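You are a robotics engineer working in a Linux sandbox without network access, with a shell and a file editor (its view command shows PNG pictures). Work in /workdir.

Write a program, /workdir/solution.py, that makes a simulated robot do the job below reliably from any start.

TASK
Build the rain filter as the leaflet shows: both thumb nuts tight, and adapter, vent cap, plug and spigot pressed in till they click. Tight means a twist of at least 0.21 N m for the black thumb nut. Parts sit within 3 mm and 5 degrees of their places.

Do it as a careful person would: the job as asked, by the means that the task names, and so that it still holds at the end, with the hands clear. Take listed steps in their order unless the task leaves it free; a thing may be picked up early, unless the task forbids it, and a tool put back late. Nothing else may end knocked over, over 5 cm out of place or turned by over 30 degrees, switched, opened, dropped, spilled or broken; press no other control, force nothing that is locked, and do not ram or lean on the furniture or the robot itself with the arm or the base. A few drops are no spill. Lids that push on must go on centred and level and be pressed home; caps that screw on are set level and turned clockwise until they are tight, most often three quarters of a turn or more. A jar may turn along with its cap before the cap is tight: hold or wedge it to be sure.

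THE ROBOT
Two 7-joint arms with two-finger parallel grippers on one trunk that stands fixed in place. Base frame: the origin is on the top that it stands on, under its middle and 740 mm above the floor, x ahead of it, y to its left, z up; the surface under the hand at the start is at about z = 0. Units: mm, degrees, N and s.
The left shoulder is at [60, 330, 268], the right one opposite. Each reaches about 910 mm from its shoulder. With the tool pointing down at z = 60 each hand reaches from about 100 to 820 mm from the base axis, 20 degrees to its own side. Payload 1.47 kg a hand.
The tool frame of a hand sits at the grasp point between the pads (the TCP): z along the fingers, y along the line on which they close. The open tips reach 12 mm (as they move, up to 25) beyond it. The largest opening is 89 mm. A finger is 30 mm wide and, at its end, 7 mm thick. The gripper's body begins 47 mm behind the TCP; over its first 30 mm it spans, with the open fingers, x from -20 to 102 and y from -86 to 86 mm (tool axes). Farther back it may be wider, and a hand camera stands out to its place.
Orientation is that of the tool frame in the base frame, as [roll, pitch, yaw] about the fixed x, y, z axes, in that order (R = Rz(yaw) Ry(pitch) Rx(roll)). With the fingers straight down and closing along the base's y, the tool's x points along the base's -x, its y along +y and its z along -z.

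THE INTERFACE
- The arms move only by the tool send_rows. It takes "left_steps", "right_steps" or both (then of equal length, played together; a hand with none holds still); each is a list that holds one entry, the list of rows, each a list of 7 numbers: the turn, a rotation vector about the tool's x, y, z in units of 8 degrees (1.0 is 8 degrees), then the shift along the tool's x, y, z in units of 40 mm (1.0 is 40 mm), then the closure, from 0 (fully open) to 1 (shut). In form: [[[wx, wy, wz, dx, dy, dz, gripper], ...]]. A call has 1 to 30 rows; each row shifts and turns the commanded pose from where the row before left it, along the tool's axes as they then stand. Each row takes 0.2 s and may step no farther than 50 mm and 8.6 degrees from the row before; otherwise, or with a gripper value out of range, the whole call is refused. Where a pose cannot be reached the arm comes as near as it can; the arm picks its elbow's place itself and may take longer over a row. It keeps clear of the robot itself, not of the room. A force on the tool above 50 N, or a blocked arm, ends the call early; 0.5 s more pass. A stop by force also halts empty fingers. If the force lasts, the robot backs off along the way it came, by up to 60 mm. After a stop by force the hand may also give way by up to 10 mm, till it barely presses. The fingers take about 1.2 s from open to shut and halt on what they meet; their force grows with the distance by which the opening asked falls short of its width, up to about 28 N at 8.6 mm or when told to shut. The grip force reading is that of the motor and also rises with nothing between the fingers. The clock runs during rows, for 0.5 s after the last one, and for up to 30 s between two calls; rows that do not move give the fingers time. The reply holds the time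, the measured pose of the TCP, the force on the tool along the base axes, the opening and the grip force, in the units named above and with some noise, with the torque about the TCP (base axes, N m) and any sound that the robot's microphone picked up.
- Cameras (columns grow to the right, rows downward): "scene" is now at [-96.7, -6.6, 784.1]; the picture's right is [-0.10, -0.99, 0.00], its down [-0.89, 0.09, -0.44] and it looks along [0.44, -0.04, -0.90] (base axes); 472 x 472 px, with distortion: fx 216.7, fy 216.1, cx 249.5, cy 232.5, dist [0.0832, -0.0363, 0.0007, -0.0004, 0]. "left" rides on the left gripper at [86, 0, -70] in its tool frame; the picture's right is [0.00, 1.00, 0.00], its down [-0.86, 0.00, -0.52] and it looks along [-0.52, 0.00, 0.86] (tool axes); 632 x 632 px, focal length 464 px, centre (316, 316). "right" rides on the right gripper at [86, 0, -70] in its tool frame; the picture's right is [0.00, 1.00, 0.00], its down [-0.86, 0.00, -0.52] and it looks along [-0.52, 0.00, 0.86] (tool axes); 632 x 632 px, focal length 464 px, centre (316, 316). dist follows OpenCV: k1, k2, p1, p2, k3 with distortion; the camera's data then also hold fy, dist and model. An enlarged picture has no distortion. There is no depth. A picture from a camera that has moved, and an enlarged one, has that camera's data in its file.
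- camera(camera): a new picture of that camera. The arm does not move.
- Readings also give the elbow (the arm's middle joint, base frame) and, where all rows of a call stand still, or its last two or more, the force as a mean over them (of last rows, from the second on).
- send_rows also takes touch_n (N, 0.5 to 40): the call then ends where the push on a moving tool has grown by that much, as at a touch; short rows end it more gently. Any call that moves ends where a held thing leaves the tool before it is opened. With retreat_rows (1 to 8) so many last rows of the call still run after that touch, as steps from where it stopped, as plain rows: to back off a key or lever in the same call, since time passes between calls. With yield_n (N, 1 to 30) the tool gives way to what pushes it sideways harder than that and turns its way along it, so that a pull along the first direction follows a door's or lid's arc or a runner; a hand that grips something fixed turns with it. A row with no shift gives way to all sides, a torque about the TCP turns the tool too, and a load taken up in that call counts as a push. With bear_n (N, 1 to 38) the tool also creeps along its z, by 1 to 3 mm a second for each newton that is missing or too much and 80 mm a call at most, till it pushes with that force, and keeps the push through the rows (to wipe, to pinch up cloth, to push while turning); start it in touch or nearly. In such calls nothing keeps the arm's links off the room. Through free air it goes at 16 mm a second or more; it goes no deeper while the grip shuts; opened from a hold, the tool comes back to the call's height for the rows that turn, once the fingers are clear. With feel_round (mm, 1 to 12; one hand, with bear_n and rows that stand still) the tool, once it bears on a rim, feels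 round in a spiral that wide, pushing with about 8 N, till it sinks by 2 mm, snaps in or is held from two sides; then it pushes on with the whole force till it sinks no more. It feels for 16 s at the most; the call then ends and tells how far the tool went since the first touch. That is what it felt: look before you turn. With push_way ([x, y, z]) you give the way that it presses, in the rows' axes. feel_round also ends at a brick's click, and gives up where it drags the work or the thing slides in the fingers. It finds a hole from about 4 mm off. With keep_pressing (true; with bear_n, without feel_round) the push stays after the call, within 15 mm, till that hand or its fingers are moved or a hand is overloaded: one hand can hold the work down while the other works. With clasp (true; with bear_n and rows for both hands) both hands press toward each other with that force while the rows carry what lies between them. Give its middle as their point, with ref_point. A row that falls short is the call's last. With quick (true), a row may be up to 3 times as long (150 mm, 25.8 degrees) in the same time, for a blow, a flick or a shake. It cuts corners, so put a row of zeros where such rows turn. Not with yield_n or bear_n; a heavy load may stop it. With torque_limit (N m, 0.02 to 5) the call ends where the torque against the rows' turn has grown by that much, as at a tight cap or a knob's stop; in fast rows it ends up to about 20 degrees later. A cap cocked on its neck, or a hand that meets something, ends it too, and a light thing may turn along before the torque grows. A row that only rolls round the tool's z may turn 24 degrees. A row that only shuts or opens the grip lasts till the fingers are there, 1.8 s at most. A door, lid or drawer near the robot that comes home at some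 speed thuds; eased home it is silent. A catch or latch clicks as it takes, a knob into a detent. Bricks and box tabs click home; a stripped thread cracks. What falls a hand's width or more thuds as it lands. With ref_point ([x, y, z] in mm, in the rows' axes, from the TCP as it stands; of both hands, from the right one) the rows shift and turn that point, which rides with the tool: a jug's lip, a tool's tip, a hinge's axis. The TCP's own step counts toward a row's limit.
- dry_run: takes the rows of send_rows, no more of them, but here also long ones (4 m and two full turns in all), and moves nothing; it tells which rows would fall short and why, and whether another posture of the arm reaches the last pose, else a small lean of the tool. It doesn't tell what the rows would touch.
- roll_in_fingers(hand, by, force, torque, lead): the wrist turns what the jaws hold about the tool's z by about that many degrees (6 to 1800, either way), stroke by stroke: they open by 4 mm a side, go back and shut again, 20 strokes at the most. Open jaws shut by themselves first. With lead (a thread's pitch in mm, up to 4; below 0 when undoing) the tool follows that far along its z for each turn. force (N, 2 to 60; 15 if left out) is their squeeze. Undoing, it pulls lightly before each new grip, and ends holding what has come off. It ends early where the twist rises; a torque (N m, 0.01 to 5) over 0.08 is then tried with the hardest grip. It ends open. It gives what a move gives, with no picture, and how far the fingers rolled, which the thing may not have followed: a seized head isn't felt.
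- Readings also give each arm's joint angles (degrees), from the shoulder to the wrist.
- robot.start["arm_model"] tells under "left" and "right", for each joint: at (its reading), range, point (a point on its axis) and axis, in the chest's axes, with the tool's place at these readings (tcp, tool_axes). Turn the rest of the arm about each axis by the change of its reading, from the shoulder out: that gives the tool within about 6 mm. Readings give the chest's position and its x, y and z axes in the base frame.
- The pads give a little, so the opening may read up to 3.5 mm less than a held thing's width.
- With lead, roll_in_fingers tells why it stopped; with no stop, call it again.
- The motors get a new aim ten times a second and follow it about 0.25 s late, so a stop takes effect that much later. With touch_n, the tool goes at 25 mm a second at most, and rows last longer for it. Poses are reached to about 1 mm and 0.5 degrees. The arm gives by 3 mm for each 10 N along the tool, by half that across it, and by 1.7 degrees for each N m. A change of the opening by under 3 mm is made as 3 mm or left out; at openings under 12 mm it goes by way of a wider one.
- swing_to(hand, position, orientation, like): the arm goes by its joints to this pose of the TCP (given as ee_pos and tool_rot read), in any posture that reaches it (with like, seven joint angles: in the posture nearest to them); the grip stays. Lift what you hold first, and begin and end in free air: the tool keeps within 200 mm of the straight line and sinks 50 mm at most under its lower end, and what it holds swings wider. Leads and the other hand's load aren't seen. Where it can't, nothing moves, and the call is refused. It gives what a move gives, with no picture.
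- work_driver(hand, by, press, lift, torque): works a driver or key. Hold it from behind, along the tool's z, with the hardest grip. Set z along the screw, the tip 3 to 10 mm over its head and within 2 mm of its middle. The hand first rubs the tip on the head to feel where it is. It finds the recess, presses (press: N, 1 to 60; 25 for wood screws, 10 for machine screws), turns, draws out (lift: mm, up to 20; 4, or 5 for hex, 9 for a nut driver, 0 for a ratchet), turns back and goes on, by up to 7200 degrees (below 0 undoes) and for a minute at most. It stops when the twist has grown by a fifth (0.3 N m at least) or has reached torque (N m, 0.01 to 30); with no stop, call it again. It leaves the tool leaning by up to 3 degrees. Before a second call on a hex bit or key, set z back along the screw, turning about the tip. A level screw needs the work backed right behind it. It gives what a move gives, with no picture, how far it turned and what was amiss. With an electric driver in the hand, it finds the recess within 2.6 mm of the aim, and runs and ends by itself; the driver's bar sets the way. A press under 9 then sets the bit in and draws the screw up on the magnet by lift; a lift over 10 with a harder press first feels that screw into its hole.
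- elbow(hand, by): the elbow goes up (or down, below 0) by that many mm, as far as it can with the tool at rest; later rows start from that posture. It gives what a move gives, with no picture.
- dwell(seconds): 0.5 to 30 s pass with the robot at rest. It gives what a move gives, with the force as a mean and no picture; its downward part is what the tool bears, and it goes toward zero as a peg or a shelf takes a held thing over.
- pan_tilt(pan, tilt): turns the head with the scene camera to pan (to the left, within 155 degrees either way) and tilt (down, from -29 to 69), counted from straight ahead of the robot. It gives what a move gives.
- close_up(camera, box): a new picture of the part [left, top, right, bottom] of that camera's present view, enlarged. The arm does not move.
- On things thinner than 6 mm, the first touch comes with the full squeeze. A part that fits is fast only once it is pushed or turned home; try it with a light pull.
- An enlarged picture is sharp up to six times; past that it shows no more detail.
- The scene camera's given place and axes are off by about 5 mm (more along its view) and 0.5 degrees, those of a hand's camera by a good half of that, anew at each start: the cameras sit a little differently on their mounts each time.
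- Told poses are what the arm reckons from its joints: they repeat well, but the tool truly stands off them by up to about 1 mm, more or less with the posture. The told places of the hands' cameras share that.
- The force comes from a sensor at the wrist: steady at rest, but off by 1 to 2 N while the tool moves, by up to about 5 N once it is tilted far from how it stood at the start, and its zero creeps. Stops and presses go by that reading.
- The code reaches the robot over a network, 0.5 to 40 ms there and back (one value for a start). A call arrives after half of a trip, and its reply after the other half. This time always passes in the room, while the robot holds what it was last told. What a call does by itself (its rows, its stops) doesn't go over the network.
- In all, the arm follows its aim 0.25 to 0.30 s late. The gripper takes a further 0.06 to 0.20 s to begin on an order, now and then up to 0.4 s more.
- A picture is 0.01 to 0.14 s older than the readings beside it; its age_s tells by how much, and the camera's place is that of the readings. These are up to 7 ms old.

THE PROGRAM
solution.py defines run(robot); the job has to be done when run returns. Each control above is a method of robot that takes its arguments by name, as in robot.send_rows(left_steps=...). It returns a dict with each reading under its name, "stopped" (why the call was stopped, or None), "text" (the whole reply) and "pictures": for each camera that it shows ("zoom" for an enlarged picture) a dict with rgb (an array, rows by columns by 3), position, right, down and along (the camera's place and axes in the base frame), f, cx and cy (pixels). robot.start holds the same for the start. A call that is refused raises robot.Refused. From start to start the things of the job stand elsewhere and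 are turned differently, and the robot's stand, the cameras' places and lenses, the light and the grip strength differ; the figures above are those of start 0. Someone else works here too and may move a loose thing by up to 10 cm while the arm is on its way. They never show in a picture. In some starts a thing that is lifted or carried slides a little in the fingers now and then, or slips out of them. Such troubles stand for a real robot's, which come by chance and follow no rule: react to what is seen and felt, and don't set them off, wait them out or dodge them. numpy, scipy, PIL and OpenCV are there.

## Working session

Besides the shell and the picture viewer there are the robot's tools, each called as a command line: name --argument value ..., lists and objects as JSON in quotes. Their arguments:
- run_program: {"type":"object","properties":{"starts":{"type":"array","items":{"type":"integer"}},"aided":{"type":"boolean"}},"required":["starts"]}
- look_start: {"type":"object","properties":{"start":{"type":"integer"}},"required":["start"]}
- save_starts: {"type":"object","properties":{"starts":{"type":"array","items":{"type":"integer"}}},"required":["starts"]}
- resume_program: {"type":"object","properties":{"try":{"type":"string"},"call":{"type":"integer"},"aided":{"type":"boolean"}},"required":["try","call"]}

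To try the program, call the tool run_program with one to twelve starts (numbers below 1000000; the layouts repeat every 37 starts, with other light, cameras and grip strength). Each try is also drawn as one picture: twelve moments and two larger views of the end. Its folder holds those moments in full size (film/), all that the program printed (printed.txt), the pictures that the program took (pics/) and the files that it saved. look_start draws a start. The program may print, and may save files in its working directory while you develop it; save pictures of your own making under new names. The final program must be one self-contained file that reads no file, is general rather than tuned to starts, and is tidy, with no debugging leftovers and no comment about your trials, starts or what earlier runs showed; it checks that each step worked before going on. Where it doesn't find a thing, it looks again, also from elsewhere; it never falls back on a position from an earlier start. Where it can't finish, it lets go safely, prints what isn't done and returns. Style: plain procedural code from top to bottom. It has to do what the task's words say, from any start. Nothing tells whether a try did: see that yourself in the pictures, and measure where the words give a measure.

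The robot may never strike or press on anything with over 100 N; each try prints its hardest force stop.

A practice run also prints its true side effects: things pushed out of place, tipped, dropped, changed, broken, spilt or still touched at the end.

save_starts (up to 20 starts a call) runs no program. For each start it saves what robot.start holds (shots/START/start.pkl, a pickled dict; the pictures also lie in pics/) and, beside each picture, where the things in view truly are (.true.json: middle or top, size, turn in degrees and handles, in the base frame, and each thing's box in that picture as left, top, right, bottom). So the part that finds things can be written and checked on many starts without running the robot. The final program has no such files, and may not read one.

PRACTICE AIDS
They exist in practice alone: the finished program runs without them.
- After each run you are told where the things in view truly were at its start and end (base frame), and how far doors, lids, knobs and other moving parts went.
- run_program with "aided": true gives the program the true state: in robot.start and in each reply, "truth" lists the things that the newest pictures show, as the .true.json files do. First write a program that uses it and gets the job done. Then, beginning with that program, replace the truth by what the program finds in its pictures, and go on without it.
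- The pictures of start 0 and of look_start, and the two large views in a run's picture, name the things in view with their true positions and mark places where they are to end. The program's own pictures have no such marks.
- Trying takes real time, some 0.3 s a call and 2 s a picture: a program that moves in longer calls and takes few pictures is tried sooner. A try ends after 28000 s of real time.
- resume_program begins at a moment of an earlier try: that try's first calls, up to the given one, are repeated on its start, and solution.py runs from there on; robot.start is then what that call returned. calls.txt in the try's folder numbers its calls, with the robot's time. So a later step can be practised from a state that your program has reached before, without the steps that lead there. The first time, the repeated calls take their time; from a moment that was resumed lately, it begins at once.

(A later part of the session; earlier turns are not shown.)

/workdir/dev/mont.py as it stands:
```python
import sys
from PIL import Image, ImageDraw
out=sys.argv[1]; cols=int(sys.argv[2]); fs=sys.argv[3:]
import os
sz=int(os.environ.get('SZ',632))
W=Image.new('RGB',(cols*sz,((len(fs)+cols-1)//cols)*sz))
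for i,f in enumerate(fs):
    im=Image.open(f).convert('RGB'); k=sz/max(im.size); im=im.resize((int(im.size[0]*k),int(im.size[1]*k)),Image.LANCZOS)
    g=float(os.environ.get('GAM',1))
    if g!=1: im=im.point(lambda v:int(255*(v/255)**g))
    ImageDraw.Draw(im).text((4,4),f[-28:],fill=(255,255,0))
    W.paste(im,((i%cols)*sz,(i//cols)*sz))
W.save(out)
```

```bash
cd /workdir; sed 's/[a-z]* joints allow a turn about the tool.s z of: [^]]*]//' runs/010_start5/printed.txt | grep -v -e hover -e settled -e 'back t' -e lifted | cut -c1-420
```

```text
basket right 0 78.0 62.0 [ 85.  15.  -0. 125.  -0.  40.   4.] [ 60.  -1.   0. 143.  -0.  39.  -0.]
   down [103.  151.   76.7] t=30.7 p=[102.8, 151.0, 76.5] rot=[-180.0, 0.4, 81.2] F=[0.2, -0.2, 0.5] M=[0.03, 0.03, 0.0] w=78.0 g=0.1 q=[86, 16, -1, 124, 1, 40, 3] stop=None 
   shut t=32.1 p=[102.7, 151.0, 76.6] rot=[-180.0, 0.4, 81.2] F=[0.2, -0.3, 0.6] M=[0.04, 0.03, 0.0] w=55.9 g=23.0 q=[86, 16, -1, 124, 1, 40, 3] stop=None 
   above t=39.2 p=[259.6, 12.3, 182.0] rot=[-179.9, -0.2, 60.0] F=[0.1, -0.2, 0.2] M=[0.03, 0.02, 0.0] w=55.9 g=23.0 q=[58, -11, 1, 137, 0, 54, 0] stop=None 
   in [260.   12.   96.7] t=43.3 p=[260.8, 11.9, 96.5] rot=[180.0, -0.2, 60.0] F=[-0.4, -1.1, 5.2] M=[0.0, 0.06, 0.0] w=55.9 g=22.5 q=[58, -1, 2, 143, 0, 38, 0] stop=None 
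   open t=44.8 p=[260.8, 11.7, 96.5] rot=[180.0, -0.2, 60.0] F=[-0.1, -0.1, 0.4] M=[0.01, -0.01, 0.0] w=62.3 g=0.1 q=[58, -1, 2, 143, 0, 38, -1] stop=None 
   truth [([261.0, 12.0, 56.0], 30.0, 0)] goal [260.  12.  20.]
ball left 0 58.0 48.0 [ 78.  33.   0. 104.   0.  43. -12.] [ 67.  21.   0. 118.   0.  41. -23.]
   down [ 177.  -227.    38.3] t=72.0 p=[176.7, -226.8, 38.5] rot=[180.0, 0.0, -90.0] F=[0.1, 0.1, 0.0] M=[-0.02, 0.02, 0.0] w=58.0 g=0.2 q=[76, 33, 2, 104, -2, 43, -11] stop=None 
   shut t=73.8 p=[176.7, -226.8, 38.5] rot=[180.0, 0.0, -90.0] F=[0.2, 0.1, -0.1] M=[-0.02, 0.02, 0.0] w=36.1 g=27.5 q=[76, 33, 2, 104, -2, 43, -11] stop=None 
   above t=78.0 p=[260.1, -142.1, 145.7] rot=[180.0, 0.0, -90.0] F=[0.4, -0.4, 0.3] M=[0.05, 0.05, 0.0] w=36.1 g=27.3 q=[66, 13, 1, 114, 0, 52, -23] stop=None 
   in [ 260.  -142.    70.8] t=81.6 p=[259.4, -142.3, 71.4] rot=[180.0, 0.0, -90.1] F=[0.4, 0.1, -0.1] M=[-0.02, 0.05, 0.0] w=36.1 g=27.1 q=[66, 21, 2, 118, -1, 41, -22] stop=None 
   open t=82.7 p=[259.5, -142.3, 71.5] rot=[180.0, 0.0, -90.0] F=[0.6, 0.1, 0.1] M=[0.0, 0.04, 0.0] w=48.3 g=0.1 q=[66, 21, 2, 118, -1, 41, -22] stop=None 
   truth [([260.0, -143.0, 38.0], 172.0, 1)] goal [ 260.  -142.    50.5]
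weir plate left 0 28.0 12.0 [ 23. -12.   0. 156.   0.  36.  23.] [ 62.   3.   0. 138.   0.  40.  62.]
   down [365.  200.   86.6] t=92.6 p=[364.9, 200.4, 86.6] rot=[-179.8, 0.1, 0.0] F=[0.0, -0.2, -0.1] M=[0.03, 0.0, 0.0] w=28.3 g=0.0 q=[22, -12, 1, 156, 0, 36, 23] stop=None 
   shut t=94.0 p=[364.9, 200.6, 87.3] rot=[-179.8, 0.1, 0.0] F=[0.3, -0.3, 0.0] M=[0.04, 0.05, 0.0] w=6.0 g=27.2 q=[22, -12, 1, 156, 0, 36, 23] stop=None 
   above t=104.0 p=[259.3, -41.1, 183.2] rot=[179.7, 0.1, 0.0] F=[0.3, -0.3, -0.6] M=[0.04, 0.05, 0.0] w=6.0 g=27.4 q=[59, -6, 3, 132, 1, 54, 61] stop=None 
   in [260.  -40.   98.6] t=108.3 p=[260.2, -40.4, 99.3] rot=[-179.8, 0.0, -0.1] F=[0.6, 0.1, 0.5] M=[0.03, 0.04, 0.01] w=6.0 g=27.3 q=[58, 3, 3, 137, 0, 40, 62] stop=stopped in row 4 (left hand): the force on the tool changed by as much as was asked; the commanded pose now lies on the row's line, as far along as the tool got  | stopped in row 4 (left hand): the force on the tool changed by as much as was asked; the 
   open t=109.2 p=[260.4, -39.1, 99.3] rot=[-179.8, 0.1, -0.1] F=[0.5, -0.2, -0.1] M=[0.03, 0.06, 0.0] w=12.0 g=0.0 q=[58, 2, 3, 138, 0, 40, 62] stop=None 
   truth [([260.0, -40.0, 56.0], -90.0, 0)] goal [260. -40.  20.]
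coarse screen left 0 28.0 18.0 [ 29.  -8.   0. 152.   0.  36.  29.] [ 63.   7.   0. 132.   0.  41.  63.]
   down [365.  158.   86.6] t=119.8 p=[364.7, 157.7, 86.3] rot=[-180.0, 0.0, -0.1] F=[0.3, 0.0, -0.1] M=[-0.01, 0.04, 0.0] w=28.1 g=0.0 q=[30, -8, 0, 152, 0, 36, 30] stop=None 
   shut t=121.2 p=[364.7, 157.7, 86.2] rot=[180.0, 0.0, 0.2] F=[0.4, 0.0, -0.3] M=[-0.01, 0.06, 0.0] w=6.0 g=27.1 q=[30, -8, 0, 152, 0, 36, 30] stop=None 
   above t=130.3 p=[260.7, -70.9, 183.5] rot=[180.0, 0.4, -0.3] F=[0.5, -0.5, -0.6] M=[0.07, 0.07, -0.01] w=6.0 g=27.1 q=[51, -1, 12, 126, 1, 56, 62] stop=None 
   in [260.  -70.   98.6] t=134.4 p=[260.0, -70.0, 98.0] rot=[179.9, 0.0, -0.2] F=[0.4, -0.3, 2.5] M=[0.05, 0.21, 0.0] w=6.0 g=26.6 q=[51, 7, 13, 132, -2, 41, 65] stop=None 
   open t=135.5 p=[259.7, -69.3, 96.5] rot=[179.9, 0.0, 0.3] F=[0.4, -0.5, -0.3] M=[0.07, 0.06, 0.0] w=17.9 g=0.0 q=[51, 7, 13, 132, -2, 41, 66] stop=None 
   truth [([260.0, -70.0, 56.0], -90.0, 0)] goal [260. -70.  20.]
fine screen left 0 28.0 18.0 [ 16. -14.  -0. 158.   0.  36.  16.] [ 65.  11.   0. 126.   0.  43.  65.]
   down [365.  242.   86.6] t=146.9 p=[365.4, 242.4, 87.0] rot=[179.8, 0.0, -0.4] F=[0.7, -0.3, -0.1] M=[0.05, 0.07, -0.01] w=28.1 g=0.0 q=[15, -15, 1, 158, 0, 36, 15] stop=None 
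   shut t=148.3 p=[365.0, 242.4, 87.5] rot=[179.8, 0.0, -0.4] F=[0.8, 0.0, -0.4] M=[0.01, 0.11, -0.01] w=6.0 g=26.9 q=[15, -15, 1, 158, 0, 36, 15] stop=None 
   above t=157.8 p=[260.3, -99.5, 182.9] rot=[-179.9, 0.0, 0.3] F=[0.4, 0.0, -0.5] M=[0.0, 0.05, -0.01] w=6.0 g=27.1 q=[50, 4, 15, 120, -1, 56, 66] stop=None 
   in [ 260.  -100.    98.6] t=161.8 p=[259.8, -100.1, 99.4] rot=[-180.0, 0.0, 0.2] F=[-0.5, 1.4, 4.7] M=[0.01, 0.29, -0.08] w=6.0 g=26.7 q=[50, 12, 15, 126, -4, 43, 69] stop=None 
   open t=162.7 p=[259.4, -99.9, 96.6] rot=[-179.9, 0.0, 0.2] F=[0.6, -0.3, -0.2] M=[0.05, 0.08, 0.0] w=17.9 g=0.0 q=[50, 12, 15, 126, -5, 42, 69] stop=None 
   truth [([260.0, -100.0, 56.0], -90.0, 0)] goal [ 260. -100.   20.]
lid left 0 34.0 24.0 [ 50.  19.   0. 118.   0.  43. -40.] [ 63.   2.   0. 132.   0.  45. -27.]
   down [390.  -60.   81.9] t=175.1 p=[389.6, -59.5, 82.1] rot=[179.8, -0.2, -89.9] F=[0.6, -0.3, -0.5] M=[0.05, 0.08, -0.01] w=34.0 g=0.1 q=[49, 19, 1, 118, 0, 43, -40] stop=None 
   shut t=176.4 p=[389.4, -59.6, 82.0] rot=[179.8, -0.2, -89.9] F=[0.7, -0.4, -0.4] M=[-0.04, 0.12, -0.03] w=12.0 g=21.0 q=[49, 19, 1, 118, 0, 43, -40] stop=None 
   above t=179.5 p=[259.9, -60.0, 161.0] rot=[179.9, 0.0, -90.0] F=[0.5, -0.2, -2.0] M=[0.03, 0.08, -0.02] w=12.0 g=21.3 q=[55, -1, 8, 130, 0, 51, -27] stop=None 
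   in [260.  -60.  125.9] t=181.9 p=[260.3, -60.8, 126.8] rot=[179.9, -0.1, -90.0] F=[0.2, -0.1, -0.8] M=[-0.14, 0.06, -0.01] w=12.0 g=21.2 q=[55, 2, 8, 132, 0, 45, -27] stop=stopped in row 2 (left hand): the force on the tool changed by as much as was asked; the commanded pose now lies on the row's line, as far along as the tool got  | stopped in row 2 (left hand): the force on the tool changed by as much as was ask
   open t=183.0 p=[260.6, -59.7, 127.0] rot=[179.9, -0.1, -90.0] F=[0.6, 0.0, -0.4] M=[0.0, 0.07, 0.0] w=23.7 g=0.0 q=[55, 2, 8, 132, 0, 45, -27] stop=None 
   truth [([260.0, -60.0, 109.0], -90.0, 0)] goal [260. -60.  94.]
first nut left 0 51.4 41.4 [ 79.  22.   0. 125.   0.  33. -59.] [ 52. -20.   0. 155.   0.  45. -38.]
   down [ 149.  -147.    28.7] t=195.2 p=[148.6, -146.7, 28.3] rot=[180.0, -0.1, -138.0] F=[0.3, -0.1, -0.3] M=[0.02, 0.04, 0.0] w=51.5 g=0.1 q=[76, 22, 3, 125, -2, 33, -57] stop=None 
   shut t=196.6 p=[148.6, -146.8, 28.4] rot=[180.0, -0.1, -138.0] F=[0.3, -0.4, -0.1] M=[0.04, 0.03, 0.0] w=29.9 g=23.5 q=[76, 22, 3, 125, -2, 33, -57] stop=None 
   above t=203.9 p=[260.1, 78.3, 159.8] rot=[179.9, -0.1, -89.9] F=[0.1, 0.1, -0.6] M=[-0.01, 0.02, 0.0] w=29.9 g=23.9 q=[50, -24, 1, 152, 1, 52, -39] stop=None 
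   in [260.   78.  125.7] t=205.9 p=[259.9, 78.1, 135.8] rot=[179.9, -0.1, -89.9] F=[0.7, -0.3, 0.5] M=[0.04, 0.1, -0.01] w=29.9 g=24.1 q=[50, -21, 2, 154, 1, 47, -39] stop=stopped in row 2 (left hand): the force on the tool changed by as much as was asked; the commanded pose now lies on the row's line, as far along as the tool got  | stopped in row 2 (left hand): the force on the tool changed by as much as was asked
   roll t=236.0 p=[259.9, 77.7, 135.2] rot=[179.8, 0.5, -90.0] F=[0.5, 0.3, -0.5] M=[-0.04, 0.06, 0.0] w=44.9 g=0.0 q=[65, -21, -14, 154, -7, 48, -33] stop=None fingers rolled: 360.0 | strokes: 4
   roll t=265.8 p=[259.9, 77.7, 133.8] rot=[179.7, 0.5, -90.0] F=[0.5, 0.4, -0.1] M=[-0.06, 0.07, 0.0] w=44.9 g=0.0 q=[65, -21, -14, 154, -7, 47, -33] stop=None fingers rolled: 360.0 | strokes: 4
   roll t=295.4 p=[260.1, 78.2, 132.5] rot=[179.3, 0.2, -90.3] F=[0.2, -0.2, -0.5] M=[0.03, 0.03, 0.0] w=44.9 g=0.0 q=[67, -21, -16, 154, -7, 47, -33] stop=None fingers rolled: 360.0 | strokes: 4
   roll t=325.2 p=[260.4, 78.2, 130.8] rot=[178.8, -0.1, -90.3] F=[0.3, 0.0, -0.3] M=[0.01, 0.06, 0.0] w=44.9 g=0.2 q=[68, -21, -17, 154, -7, 47, -34] stop=None fingers rolled: 360.0 | strokes: 4
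   roll t=355.0 p=[260.6, 78.2, 128.9] rot=[178.1, 0.1, -90.6] F=[0.6, -0.1, -0.3] M=[0.01, 0.09, -0.01] w=44.9 g=0.1 q=[68, -20, -18, 154, -6, 47, -35] stop=None fingers rolled: 360.0 | strokes: 4
   roll t=386.1 p=[260.4, 77.3, 126.5] rot=[177.7, 0.2, -90.9] F=[0.4, 0.0, -0.4] M=[0.01, 0.06, 0.0] w=44.9 g=0.0 q=[72, -20, -21, 154, -7, 47, -34] stop=None fingers rolled: 360.0 | strokes: 4
   roll t=398.1 p=[260.1, 77.0, 126.3] rot=[178.5, 0.0, -91.5] F=[0.4, -0.2, -0.3] M=[0.03, 0.06, 0.0] w=44.9 g=0.1 q=[71, -20, -20, 154, -8, 46, -34] stop=the twist at the wrist rose to the torque asked for fingers rolled: 1.0 | strokes: 2 | stopped: the twist at the wrist rose to the torque asked for
   open t=399.4 p=[260.1, 77.0, 126.3] rot=[178.5, 0.0, -91.5] F=[0.5, 0.1, -0.3] M=[-0.01, 0.08, 0.0] w=41.6 g=0.0 q=[71, -20, -20, 154, -8, 46, -34] stop=None 
   truth [([260.0, 78.0, 108.0], -90.0, 0), ([345.0, -459.0, 8.0], -24.0, 0)] goal [260.  78.  97.]
second nut right 0 51.4 41.4 [-24.  -3.   0. 161.  -0.  22.  -0.] [ 33. -41.   0. 169.  -0.  52. -57.]
   down [ 345.  -459.    28.7] t=423.5 p=[345.4, -459.4, 28.3] rot=[-180.0, 0.0, -24.3] F=[0.1, -0.4, -0.2] M=[0.06, 0.01, -0.01] w=51.3 g=0.0 q=[-25, -3, 1, 161, 0, 22, 0] stop=None 
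   shut t=424.9 p=[345.3, -459.4, 28.2] rot=[179.9, 0.0, -24.3] F=[0.1, -0.4, -0.2] M=[0.06, 0.02, -0.01] w=29.9 g=25.0 q=[-25, -3, 1, 161, 0, 22, 0] stop=None 
   above t=432.2 p=[259.8, -197.5, 161.2] rot=[-179.9, 0.0, 90.0] F=[0.4, -0.4, -0.4] M=[0.06, 0.06, -0.01] w=29.9 g=24.5 q=[34, -45, 0, 165, 0, 60, -56] stop=None 
   in [ 260.  -198.   125.7] t=434.2 p=[260.0, -197.6, 135.6] rot=[-179.8, 0.0, 90.0] F=[0.5, -0.3, 0.3] M=[0.06, 0.1, -0.01] w=29.9 g=24.3 q=[34, -42, 0, 168, 0, 54, -56] stop=stopped in row 2 (right hand): the force on the tool changed by as much as was asked; the commanded pose now lies on the row's line, as far along as the tool got  | stopped in row 2 (right hand): the force on the tool changed by as much as was
   roll t=453.8 p=[259.7, -197.6, 134.8] rot=[180.0, 0.1, -90.2] F=[0.6, -0.4, -0.4] M=[0.07, 0.09, -0.01] w=44.9 g=0.0 q=[0, -50, 36, 167, 31, 61, 99] stop=None fingers rolled: 360.0 | strokes: 3
   roll t=482.7 p=[259.8, -198.1, 133.6] rot=[-179.8, 0.4, -90.3] F=[0.6, -0.2, -0.3] M=[0.03, 0.08, -0.01] w=44.9 g=0.1 q=[2, -50, 34, 167, 30, 60, 100] stop=None fingers rolled: 360.0 | strokes: 3
   roll t=511.9 p=[259.8, -198.0, 132.1] rot=[-179.5, 0.1, -90.5] F=[0.3, -0.7, -0.3] M=[0.1, 0.06, -0.01] w=44.9 g=0.0 q=[3, -49, 34, 168, 29, 59, 101] stop=None fingers rolled: 360.0 | strokes: 3
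   roll t=540.4 p=[259.6, -197.9, 130.6] rot=[-179.2, 0.6, -90.1] F=[0.3, -0.6, -0.6] M=[0.09, 0.06, 0.0] w=44.9 g=0.2 q=[4, -49, 33, 168, 29, 58, 101] stop=None fingers rolled: 360.0 | strokes: 3
   roll t=569.5 p=[259.7, -197.2, 129.7] rot=[-178.3, 0.5, -90.6] F=[0.4, -0.8, -0.5] M=[0.12, 0.06, -0.01] w=44.9 g=0.0 q=[4, -50, 33, 169, 29, 58, 102] stop=None fingers rolled: 360.0 | strokes: 3
   roll t=598.6 p=[259.1, -197.5, 128.3] rot=[-177.8, 0.7, -90.3] F=[0.6, -0.8, -0.2] M=[0.12, 0.1, 0.0] w=44.9 g=0.0 q=[5, -50, 33, 170, 29, 57, 102] stop=None fingers rolled: 360.0 | strokes: 3
   roll t=611.4 p=[259.6, -197.3, 127.9] rot=[-179.1, 1.3, -101.5] F=[0.6, -0.5, -0.9] M=[0.08, 0.1, -0.01] w=44.9 g=0.2 q=[2, -50, 34, 169, 31, 58, 111] stop=the twist at the wrist rose to the torque asked for fingers rolled: 8.0 | strokes: 2 | stopped: the twist at the wrist rose to the torque asked for
   open t=612.7 p=[259.6, -197.3, 127.9] rot=[-179.1, 1.3, -101.5] F=[0.5, -0.4, -1.0] M=[0.06, 0.08, -0.01] w=40.7 g=0.1 q=[2, -50, 34, 169, 31, 58, 111] stop=None 
   truth [([260.0, 78.0, 108.0], -90.0, 0), ([260.0, -198.0, 108.0], 80.0, 0)] goal [ 260. -198.   97.]
adapter right 0 70.8 69.8 [ 71.  39.  -0.  92.  -0.  49. -40.] [ 60.  -7.  -0. 140.   0.  48.  60.]
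   down [256.  248.   49.4] t=627.0 p=[256.2, 248.2, 49.5] rot=[-179.8, 0.0, 111.0] F=[0.3, -0.9, -0.3] M=[0.13, 0.05, 0.0] w=70.8 g=0.1 q=[70, 39, 2, 92, -1, 49, -39] stop=None 
   shut t=628.3 p=[256.6, 248.1, 49.6] rot=[179.8, 0.2, 111.0] F=[0.2, -0.5, 0.1] M=[0.05, 0.05, 0.0] w=58.0 g=22.1 q=[70, 39, 2, 92, -2, 49, -39] stop=None 
   above t=636.9 p=[259.9, 11.7, 181.3] rot=[-180.0, -0.1, 0.1] F=[0.5, -1.0, -0.9] M=[0.16, 0.08, 0.0] w=58.0 g=22.3 q=[60, -11, -1, 137, 0, 54, 60] stop=None 
   in [260.   12.  146.4] t=639.0 p=[260.7, 11.8, 152.6] rot=[-180.0, -0.1, 0.1] F=[0.1, -1.6, 0.7] M=[0.03, 0.08, 0.0] w=58.0 g=22.1 q=[60, -8, 0, 139, 0, 49, 60] stop=stopped in row 2 (right hand): the force on the tool changed by as much as was asked; the commanded pose now lies on the row's line, as far along as the tool got  | stopped in row 2 (right hand): the force on the tool changed by as much as was asked; 
   push t=640.4 p=[261.0, 12.0, 152.4] rot=[179.9, 0.0, 0.1] F=[-0.9, -3.2, 6.4] M=[-0.08, 0.15, 0.0] w=58.0 g=22.5 q=[60, -8, 0, 139, 0, 49, 60] stop=None 
   push t=641.7 p=[261.0, 12.1, 152.4] rot=[179.9, 0.0, 0.1] F=[-2.1, -5.4, 10.8] M=[-0.12, 0.19, 0.0] w=58.0 g=22.6 q=[60, -8, 0, 139, 0, 49, 60] stop=None 
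   push t=643.0 p=[261.0, 12.2, 152.3] rot=[179.9, 0.0, 0.1] F=[-2.0, -8.3, 16.8] M=[-0.23, 0.21, -0.01] w=58.0 g=22.6 q=[60, -8, 0, 139, 0, 49, 60] stop=None 
   push t=644.4 p=[261.1, 12.3, 152.2] rot=[179.8, -0.1, 0.1] F=[-3.7, -11.6, 23.1] M=[-0.28, 0.19, 0.0] w=58.0 g=23.0 q=[60, -8, 0, 139, 0, 49, 60] stop=None 
   push t=645.7 p=[261.4, 12.3, 151.0] rot=[179.8, -0.3, 0.1] F=[-4.2, -12.8, 25.3] M=[-0.34, 0.1, 0.0] w=58.0 g=23.0 q=[60, -8, 0, 139, 0, 49, 60] stop=None 
   open t=647.8 p=[261.1, 11.8, 151.1] rot=[179.8, -0.3, 0.1] F=[0.2, -0.8, -0.2] M=[0.13, 0.03, -0.01] w=69.9 g=0.0 q=[60, -8, 0, 139, -1, 49, 60] stop=None 
   truth [([260.0, 12.0, 125.0], 90.0, 0)] goal [260.  12.  97.]
vent cap right 0 46.0 36.0 [ 13.  10.  -0. 143.  -0.  27.   6.] [ 43. -31.   0. 163.  -0.  48.  -2.]
   down [ 452.  -238.    28.9] t=661.8 p=[451.4, -237.9, 28.4] rot=[-180.0, 0.0, 7.0] F=[0.0, -0.8, 0.0] M=[0.11, 0.0, -0.01] w=46.0 g=0.1 q=[25, 10, -11, 143, 4, 27, 3] stop=None 
   shut t=663.2 p=[451.4, -237.8, 28.4] rot=[-180.0, 0.0, 7.0] F=[0.0, -0.8, 0.1] M=[0.11, 0.01, 0.0] w=15.2 g=0.1 q=[25, 10, -11, 143, 4, 27, 3] stop=None 
   above t=669.5 p=[259.9, -141.7, 161.3] rot=[-180.0, 0.0, 44.9] F=[0.0, -0.7, 0.1] M=[0.11, 0.01, -0.01] w=14.7 g=0.0 q=[43, -36, 0, 160, 0, 56, -2] stop=None 
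   in [ 260.  -142.   125.9] t=671.6 p=[260.0, -142.7, 134.2] rot=[179.9, -0.5, 44.9] F=[0.8, -1.1, 0.2] M=[0.15, 0.1, -0.01] w=15.2 g=0.4 q=[43, -33, 0, 163, 0, 49, -2] stop=stopped in row 2 (right hand): the force on the tool changed by as much as was asked; the commanded pose now lies on the row's line, as far along as the tool got  | stopped in row 2 (right hand): the force on the tool changed by as much as was a
   push t=672.9 p=[260.2, -142.6, 133.9] rot=[179.9, -0.5, 44.9] F=[-0.4, -2.3, 4.7] M=[0.14, 0.14, 0.0] w=15.6 g=1.0 q=[43, -33, 0, 163, 0, 49, -2] stop=None 
   push t=674.5 p=[260.1, -142.7, 133.9] rot=[179.9, -0.4, 44.9] F=[-0.1, -1.6, 1.2] M=[0.17, 0.08, 0.0] w=15.6 g=1.4 q=[43, -33, 0, 163, 0, 49, -2] stop=stopped in row 4 (right hand): the force on the tool changed by as much as was asked; the commanded pose now lies on the row's line, as far along as the tool got  | stopped in row 4 (right hand): the force on the tool changed by as much as was asked; the commanded p
   push t=675.8 p=[260.1, -142.7, 133.8] rot=[179.9, -0.5, 44.9] F=[-2.3, -4.0, 7.5] M=[0.13, 0.16, -0.01] w=15.6 g=1.0 q=[43, -33, 0, 163, 0, 49, -2] stop=None 
   push t=677.2 p=[260.2, -142.6, 133.7] rot=[179.9, -0.4, 44.9] F=[-5.3, -6.7, 14.8] M=[0.04, 0.21, -0.02] w=15.6 g=1.5 q=[43, -33, 0, 163, 0, 49, -2] stop=None 
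   push t=679.1 p=[261.0, -141.5, 129.4] rot=[179.9, -0.5, 44.9] F=[-2.2, -2.8, 9.5] M=[0.05, 0.13, -0.01] w=16.1 g=15.2 q=[43, -32, 0, 163, 0, 48, -2] stop=None 
   open t=680.7 p=[260.9, -141.6, 129.3] rot=[179.9, -0.6, 44.9] F=[0.2, -0.8, 0.0] M=[0.11, 0.05, 0.0] w=36.1 g=0.1 q=[43, -32, 0, 164, 0, 48, -2] stop=None 
   truth [([367.0, -205.0, 10.0], -123.0, 0)] goal [ 260. -142.   97.]
plug left -90 39.0 38.0 [73. 53.  0. 69.  0. 58. 76.] [ 69.  -6.   0. 155.   0.  30.  69.]
   down [ 255.5 -313.8   40.9] t=709.5 p=[255.9, -314.0, 41.0] rot=[-179.8, -0.1, 3.1] F=[0.4, 0.0, -0.1] M=[0.02, 0.07, 0.02] w=38.9 g=0.1 q=[73, 53, 0, 69, 0, 58, 76] stop=None 
   shut t=711.4 p=[255.5, -314.1, 41.1] rot=[-179.8, 0.2, 3.0] F=[0.7, -0.1, -0.1] M=[0.02, 0.12, 0.02] w=26.0 g=27.7 q=[73, 53, 0, 68, 0, 59, 76] stop=None 
   above t=722.6 p=[154.3, 12.7, 62.1] rot=[179.9, 0.0, -0.1] F=[0.3, -0.2, -0.3] M=[0.04, 0.06, 0.02] w=26.0 g=27.2 q=[70, -7, 4, 157, 1, 30, 72] stop=None 
   in [179.   12.   61.9] t=724.5 p=[177.0, 12.0, 61.9] rot=[179.9, 0.1, -0.1] F=[-1.3, -0.3, -0.2] M=[0.05, 0.1, 0.02] w=26.0 g=28.1 q=[68, -6, 2, 155, 1, 30, 69] stop=stopped in row 2 (left hand): the force on the tool changed by as much as was asked; the commanded pose now lies on the row's line, as far along as the tool got  | stopped in row 2 (left hand): the force on the tool changed by as much as was asked; th
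   push t=725.9 p=[177.2, 12.1, 61.9] rot=[180.0, 0.3, -0.3] F=[-7.8, 0.2, 1.8] M=[0.07, 0.18, 0.04] w=26.0 g=27.8 q=[68, -6, 2, 155, 1, 30, 69] stop=None 
   push t=727.2 p=[177.4, 12.2, 61.9] rot=[-179.9, 0.4, -0.5] F=[-12.3, 0.8, 3.1] M=[0.03, 0.25, 0.04] w=26.0 g=27.8 q=[68, -6, 2, 155, 1, 31, 68] stop=None 
   push t=728.6 p=[178.5, 12.2, 62.1] rot=[-179.8, 0.5, -0.3] F=[-17.9, 0.6, 3.7] M=[0.0, 0.24, 0.22] w=26.0 g=27.8 q=[68, -6, 2, 155, 1, 31, 68] stop=None  | heard: snap
   push t=729.9 p=[178.6, 12.2, 62.1] rot=[-179.8, 0.7, -0.7] F=[-25.1, -1.3, 4.6] M=[-0.02, 0.38, 0.17] w=26.0 g=27.5 q=[68, -6, 2, 155, 2, 31, 67] stop=None 
   push t=731.2 p=[178.9, 12.2, 62.1] rot=[-179.7, 1.1, -0.9] F=[-31.6, -1.4, 6.1] M=[-0.02, 0.59, 0.19] w=26.0 g=27.1 q=[68, -5, 2, 155, 2, 32, 66] stop=None 
   open t=732.9 p=[178.8, 12.2, 62.0] rot=[-179.7, 1.2, -0.8] F=[0.0, -0.2, -0.3] M=[0.05, 0.01, 0.01] w=38.4 g=0.0 q=[68, -5, 2, 155, 2, 32, 67] stop=None 
   truth [([194.0, 12.0, 42.0], -90.0, 90)] goal [199.  12.  42.]
spigot left -90 33.0 38.0 [75. 50.  1. 79.  5. 37. 72.] [ 76.  16.   0. 124.   0.  40.  76.]
   down [ 227.  -359.6   41.3] t=747.2 p=[226.5, -359.3, 42.1] rot=[164.7, -0.1, -0.2] F=[0.6, -0.1, 0.0] M=[0.03, 0.11, 0.0] w=33.6 g=0.0 q=[75, 50, 1, 79, 5, 36, 72] stop=None 
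   shut t=748.5 p=[226.4, -359.2, 41.9] rot=[164.7, -0.1, -0.2] F=[0.3, -0.5, -0.1] M=[0.07, 0.06, 0.0] w=24.8 g=22.2 q=[75, 50, 1, 79, 5, 36, 72] stop=None 
   above t=755.6 p=[154.1, -142.2, 76.9] rot=[-179.9, -0.2, -0.1] F=[0.5, -0.5, -0.3] M=[0.09, 0.09, 0.01] w=24.8 g=21.8 q=[76, 15, 2, 125, -1, 40, 80] stop=None 
   in [ 179.  -142.    76.9] t=757.3 p=[177.3, -141.7, 76.5] rot=[-179.8, 0.1, 0.1] F=[-3.7, -1.3, -0.9] M=[0.03, 0.17, -0.02] w=24.8 g=21.4 q=[74, 16, 2, 124, -1, 40, 76] stop=None 
   push t=758.6 p=[177.4, -142.0, 76.5] rot=[-179.6, 0.3, 0.0] F=[-8.5, 0.6, 0.2] M=[0.09, 0.17, 0.03] w=24.8 g=20.5 q=[74, 16, 2, 124, 0, 41, 76] stop=None 
   push t=760.0 p=[177.5, -142.1, 76.3] rot=[-179.6, 0.4, -0.3] F=[-12.8, 0.5, 0.5] M=[0.04, 0.24, 0.05] w=24.8 g=21.2 q=[74, 16, 2, 124, 0, 41, 76] stop=None 
   push t=761.3 p=[177.5, -142.2, 76.2] rot=[-179.5, 0.5, -0.3] F=[-15.8, 2.0, 2.0] M=[0.06, 0.23, 0.1] w=24.8 g=21.5 q=[74, 16, 2, 124, 0, 41, 76] stop=None 
   push t=762.7 p=[177.7, -142.0, 76.3] rot=[-179.6, 0.7, -0.6] F=[-20.2, 1.2, 2.1] M=[0.07, 0.3, 0.09] w=24.8 g=21.5 q=[74, 16, 2, 124, 0, 41, 75] stop=None 
   push t=764.1 p=[177.8, -141.8, 76.4] rot=[-179.5, 0.9, -0.8] F=[-24.8, 2.7, 3.3] M=[0.09, 0.36, 0.12] w=24.8 g=21.3 q=[74, 16, 2, 123, 0, 41, 75] stop=None 
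   open t=766.1 p=[177.3, -141.6, 76.4] rot=[-179.6, 0.9, -0.8] F=[0.6, -0.1, 0.2] M=[0.03, 0.09, 0.01] w=38.0 g=0.0 q=[74, 16, 2, 124, 0, 41, 75] stop=None 
   truth [([183.0, -142.0, 60.0], -90.0, 90)] goal [ 199. -142.   60.]
```

```bash
cd /workdir; ls runs/010_start5/pics/*.png | tr '\n' ' ' | sed 's|runs/010_start5/pics/||g'; F=($(ls runs/010_start5/pics/*.png)); GAM=0.75 SZ=316 python3 dev/mont.py v/a.png 6 ${F[@]:3:36};  GAM=0.75 SZ=400 python3 dev/mont.py v/b.png 5 ${F[@]:39:30}
```

```text
000_left.png 000_right.png 000_scene.png 002_scene.png 004_scene.png 006_scene.png 016_right.png 027_right.png 035_right.png 040_right.png 054_left.png 065_left.png 070_left.png 075_left.png 081_left.png 087_left.png 095_left.png 100_left.png 105_left.png 113_left.png 121_left.png 126_left.png 130_left.png 140_left.png 148_left.png 153_left.png 157_left.png 167_left.png 170_left.png 175_left.png 180_left.png 190_left.png 198_left.png 200_left.png 216_left.png 227_right.png 236_right.png 244_right.png 246_right.png 262_right.png 267_right.png 276_right.png 283_right.png 291_right.png 294_right.png 299_right.png 308_right.png 314_right.png 322_right.png 325_right.png 336_left.png 345_left.png 354_left.png 361_left.png 364_left.png 369_left.png 378_left.png 385_left.png 392_left.png 395_left.png 
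```

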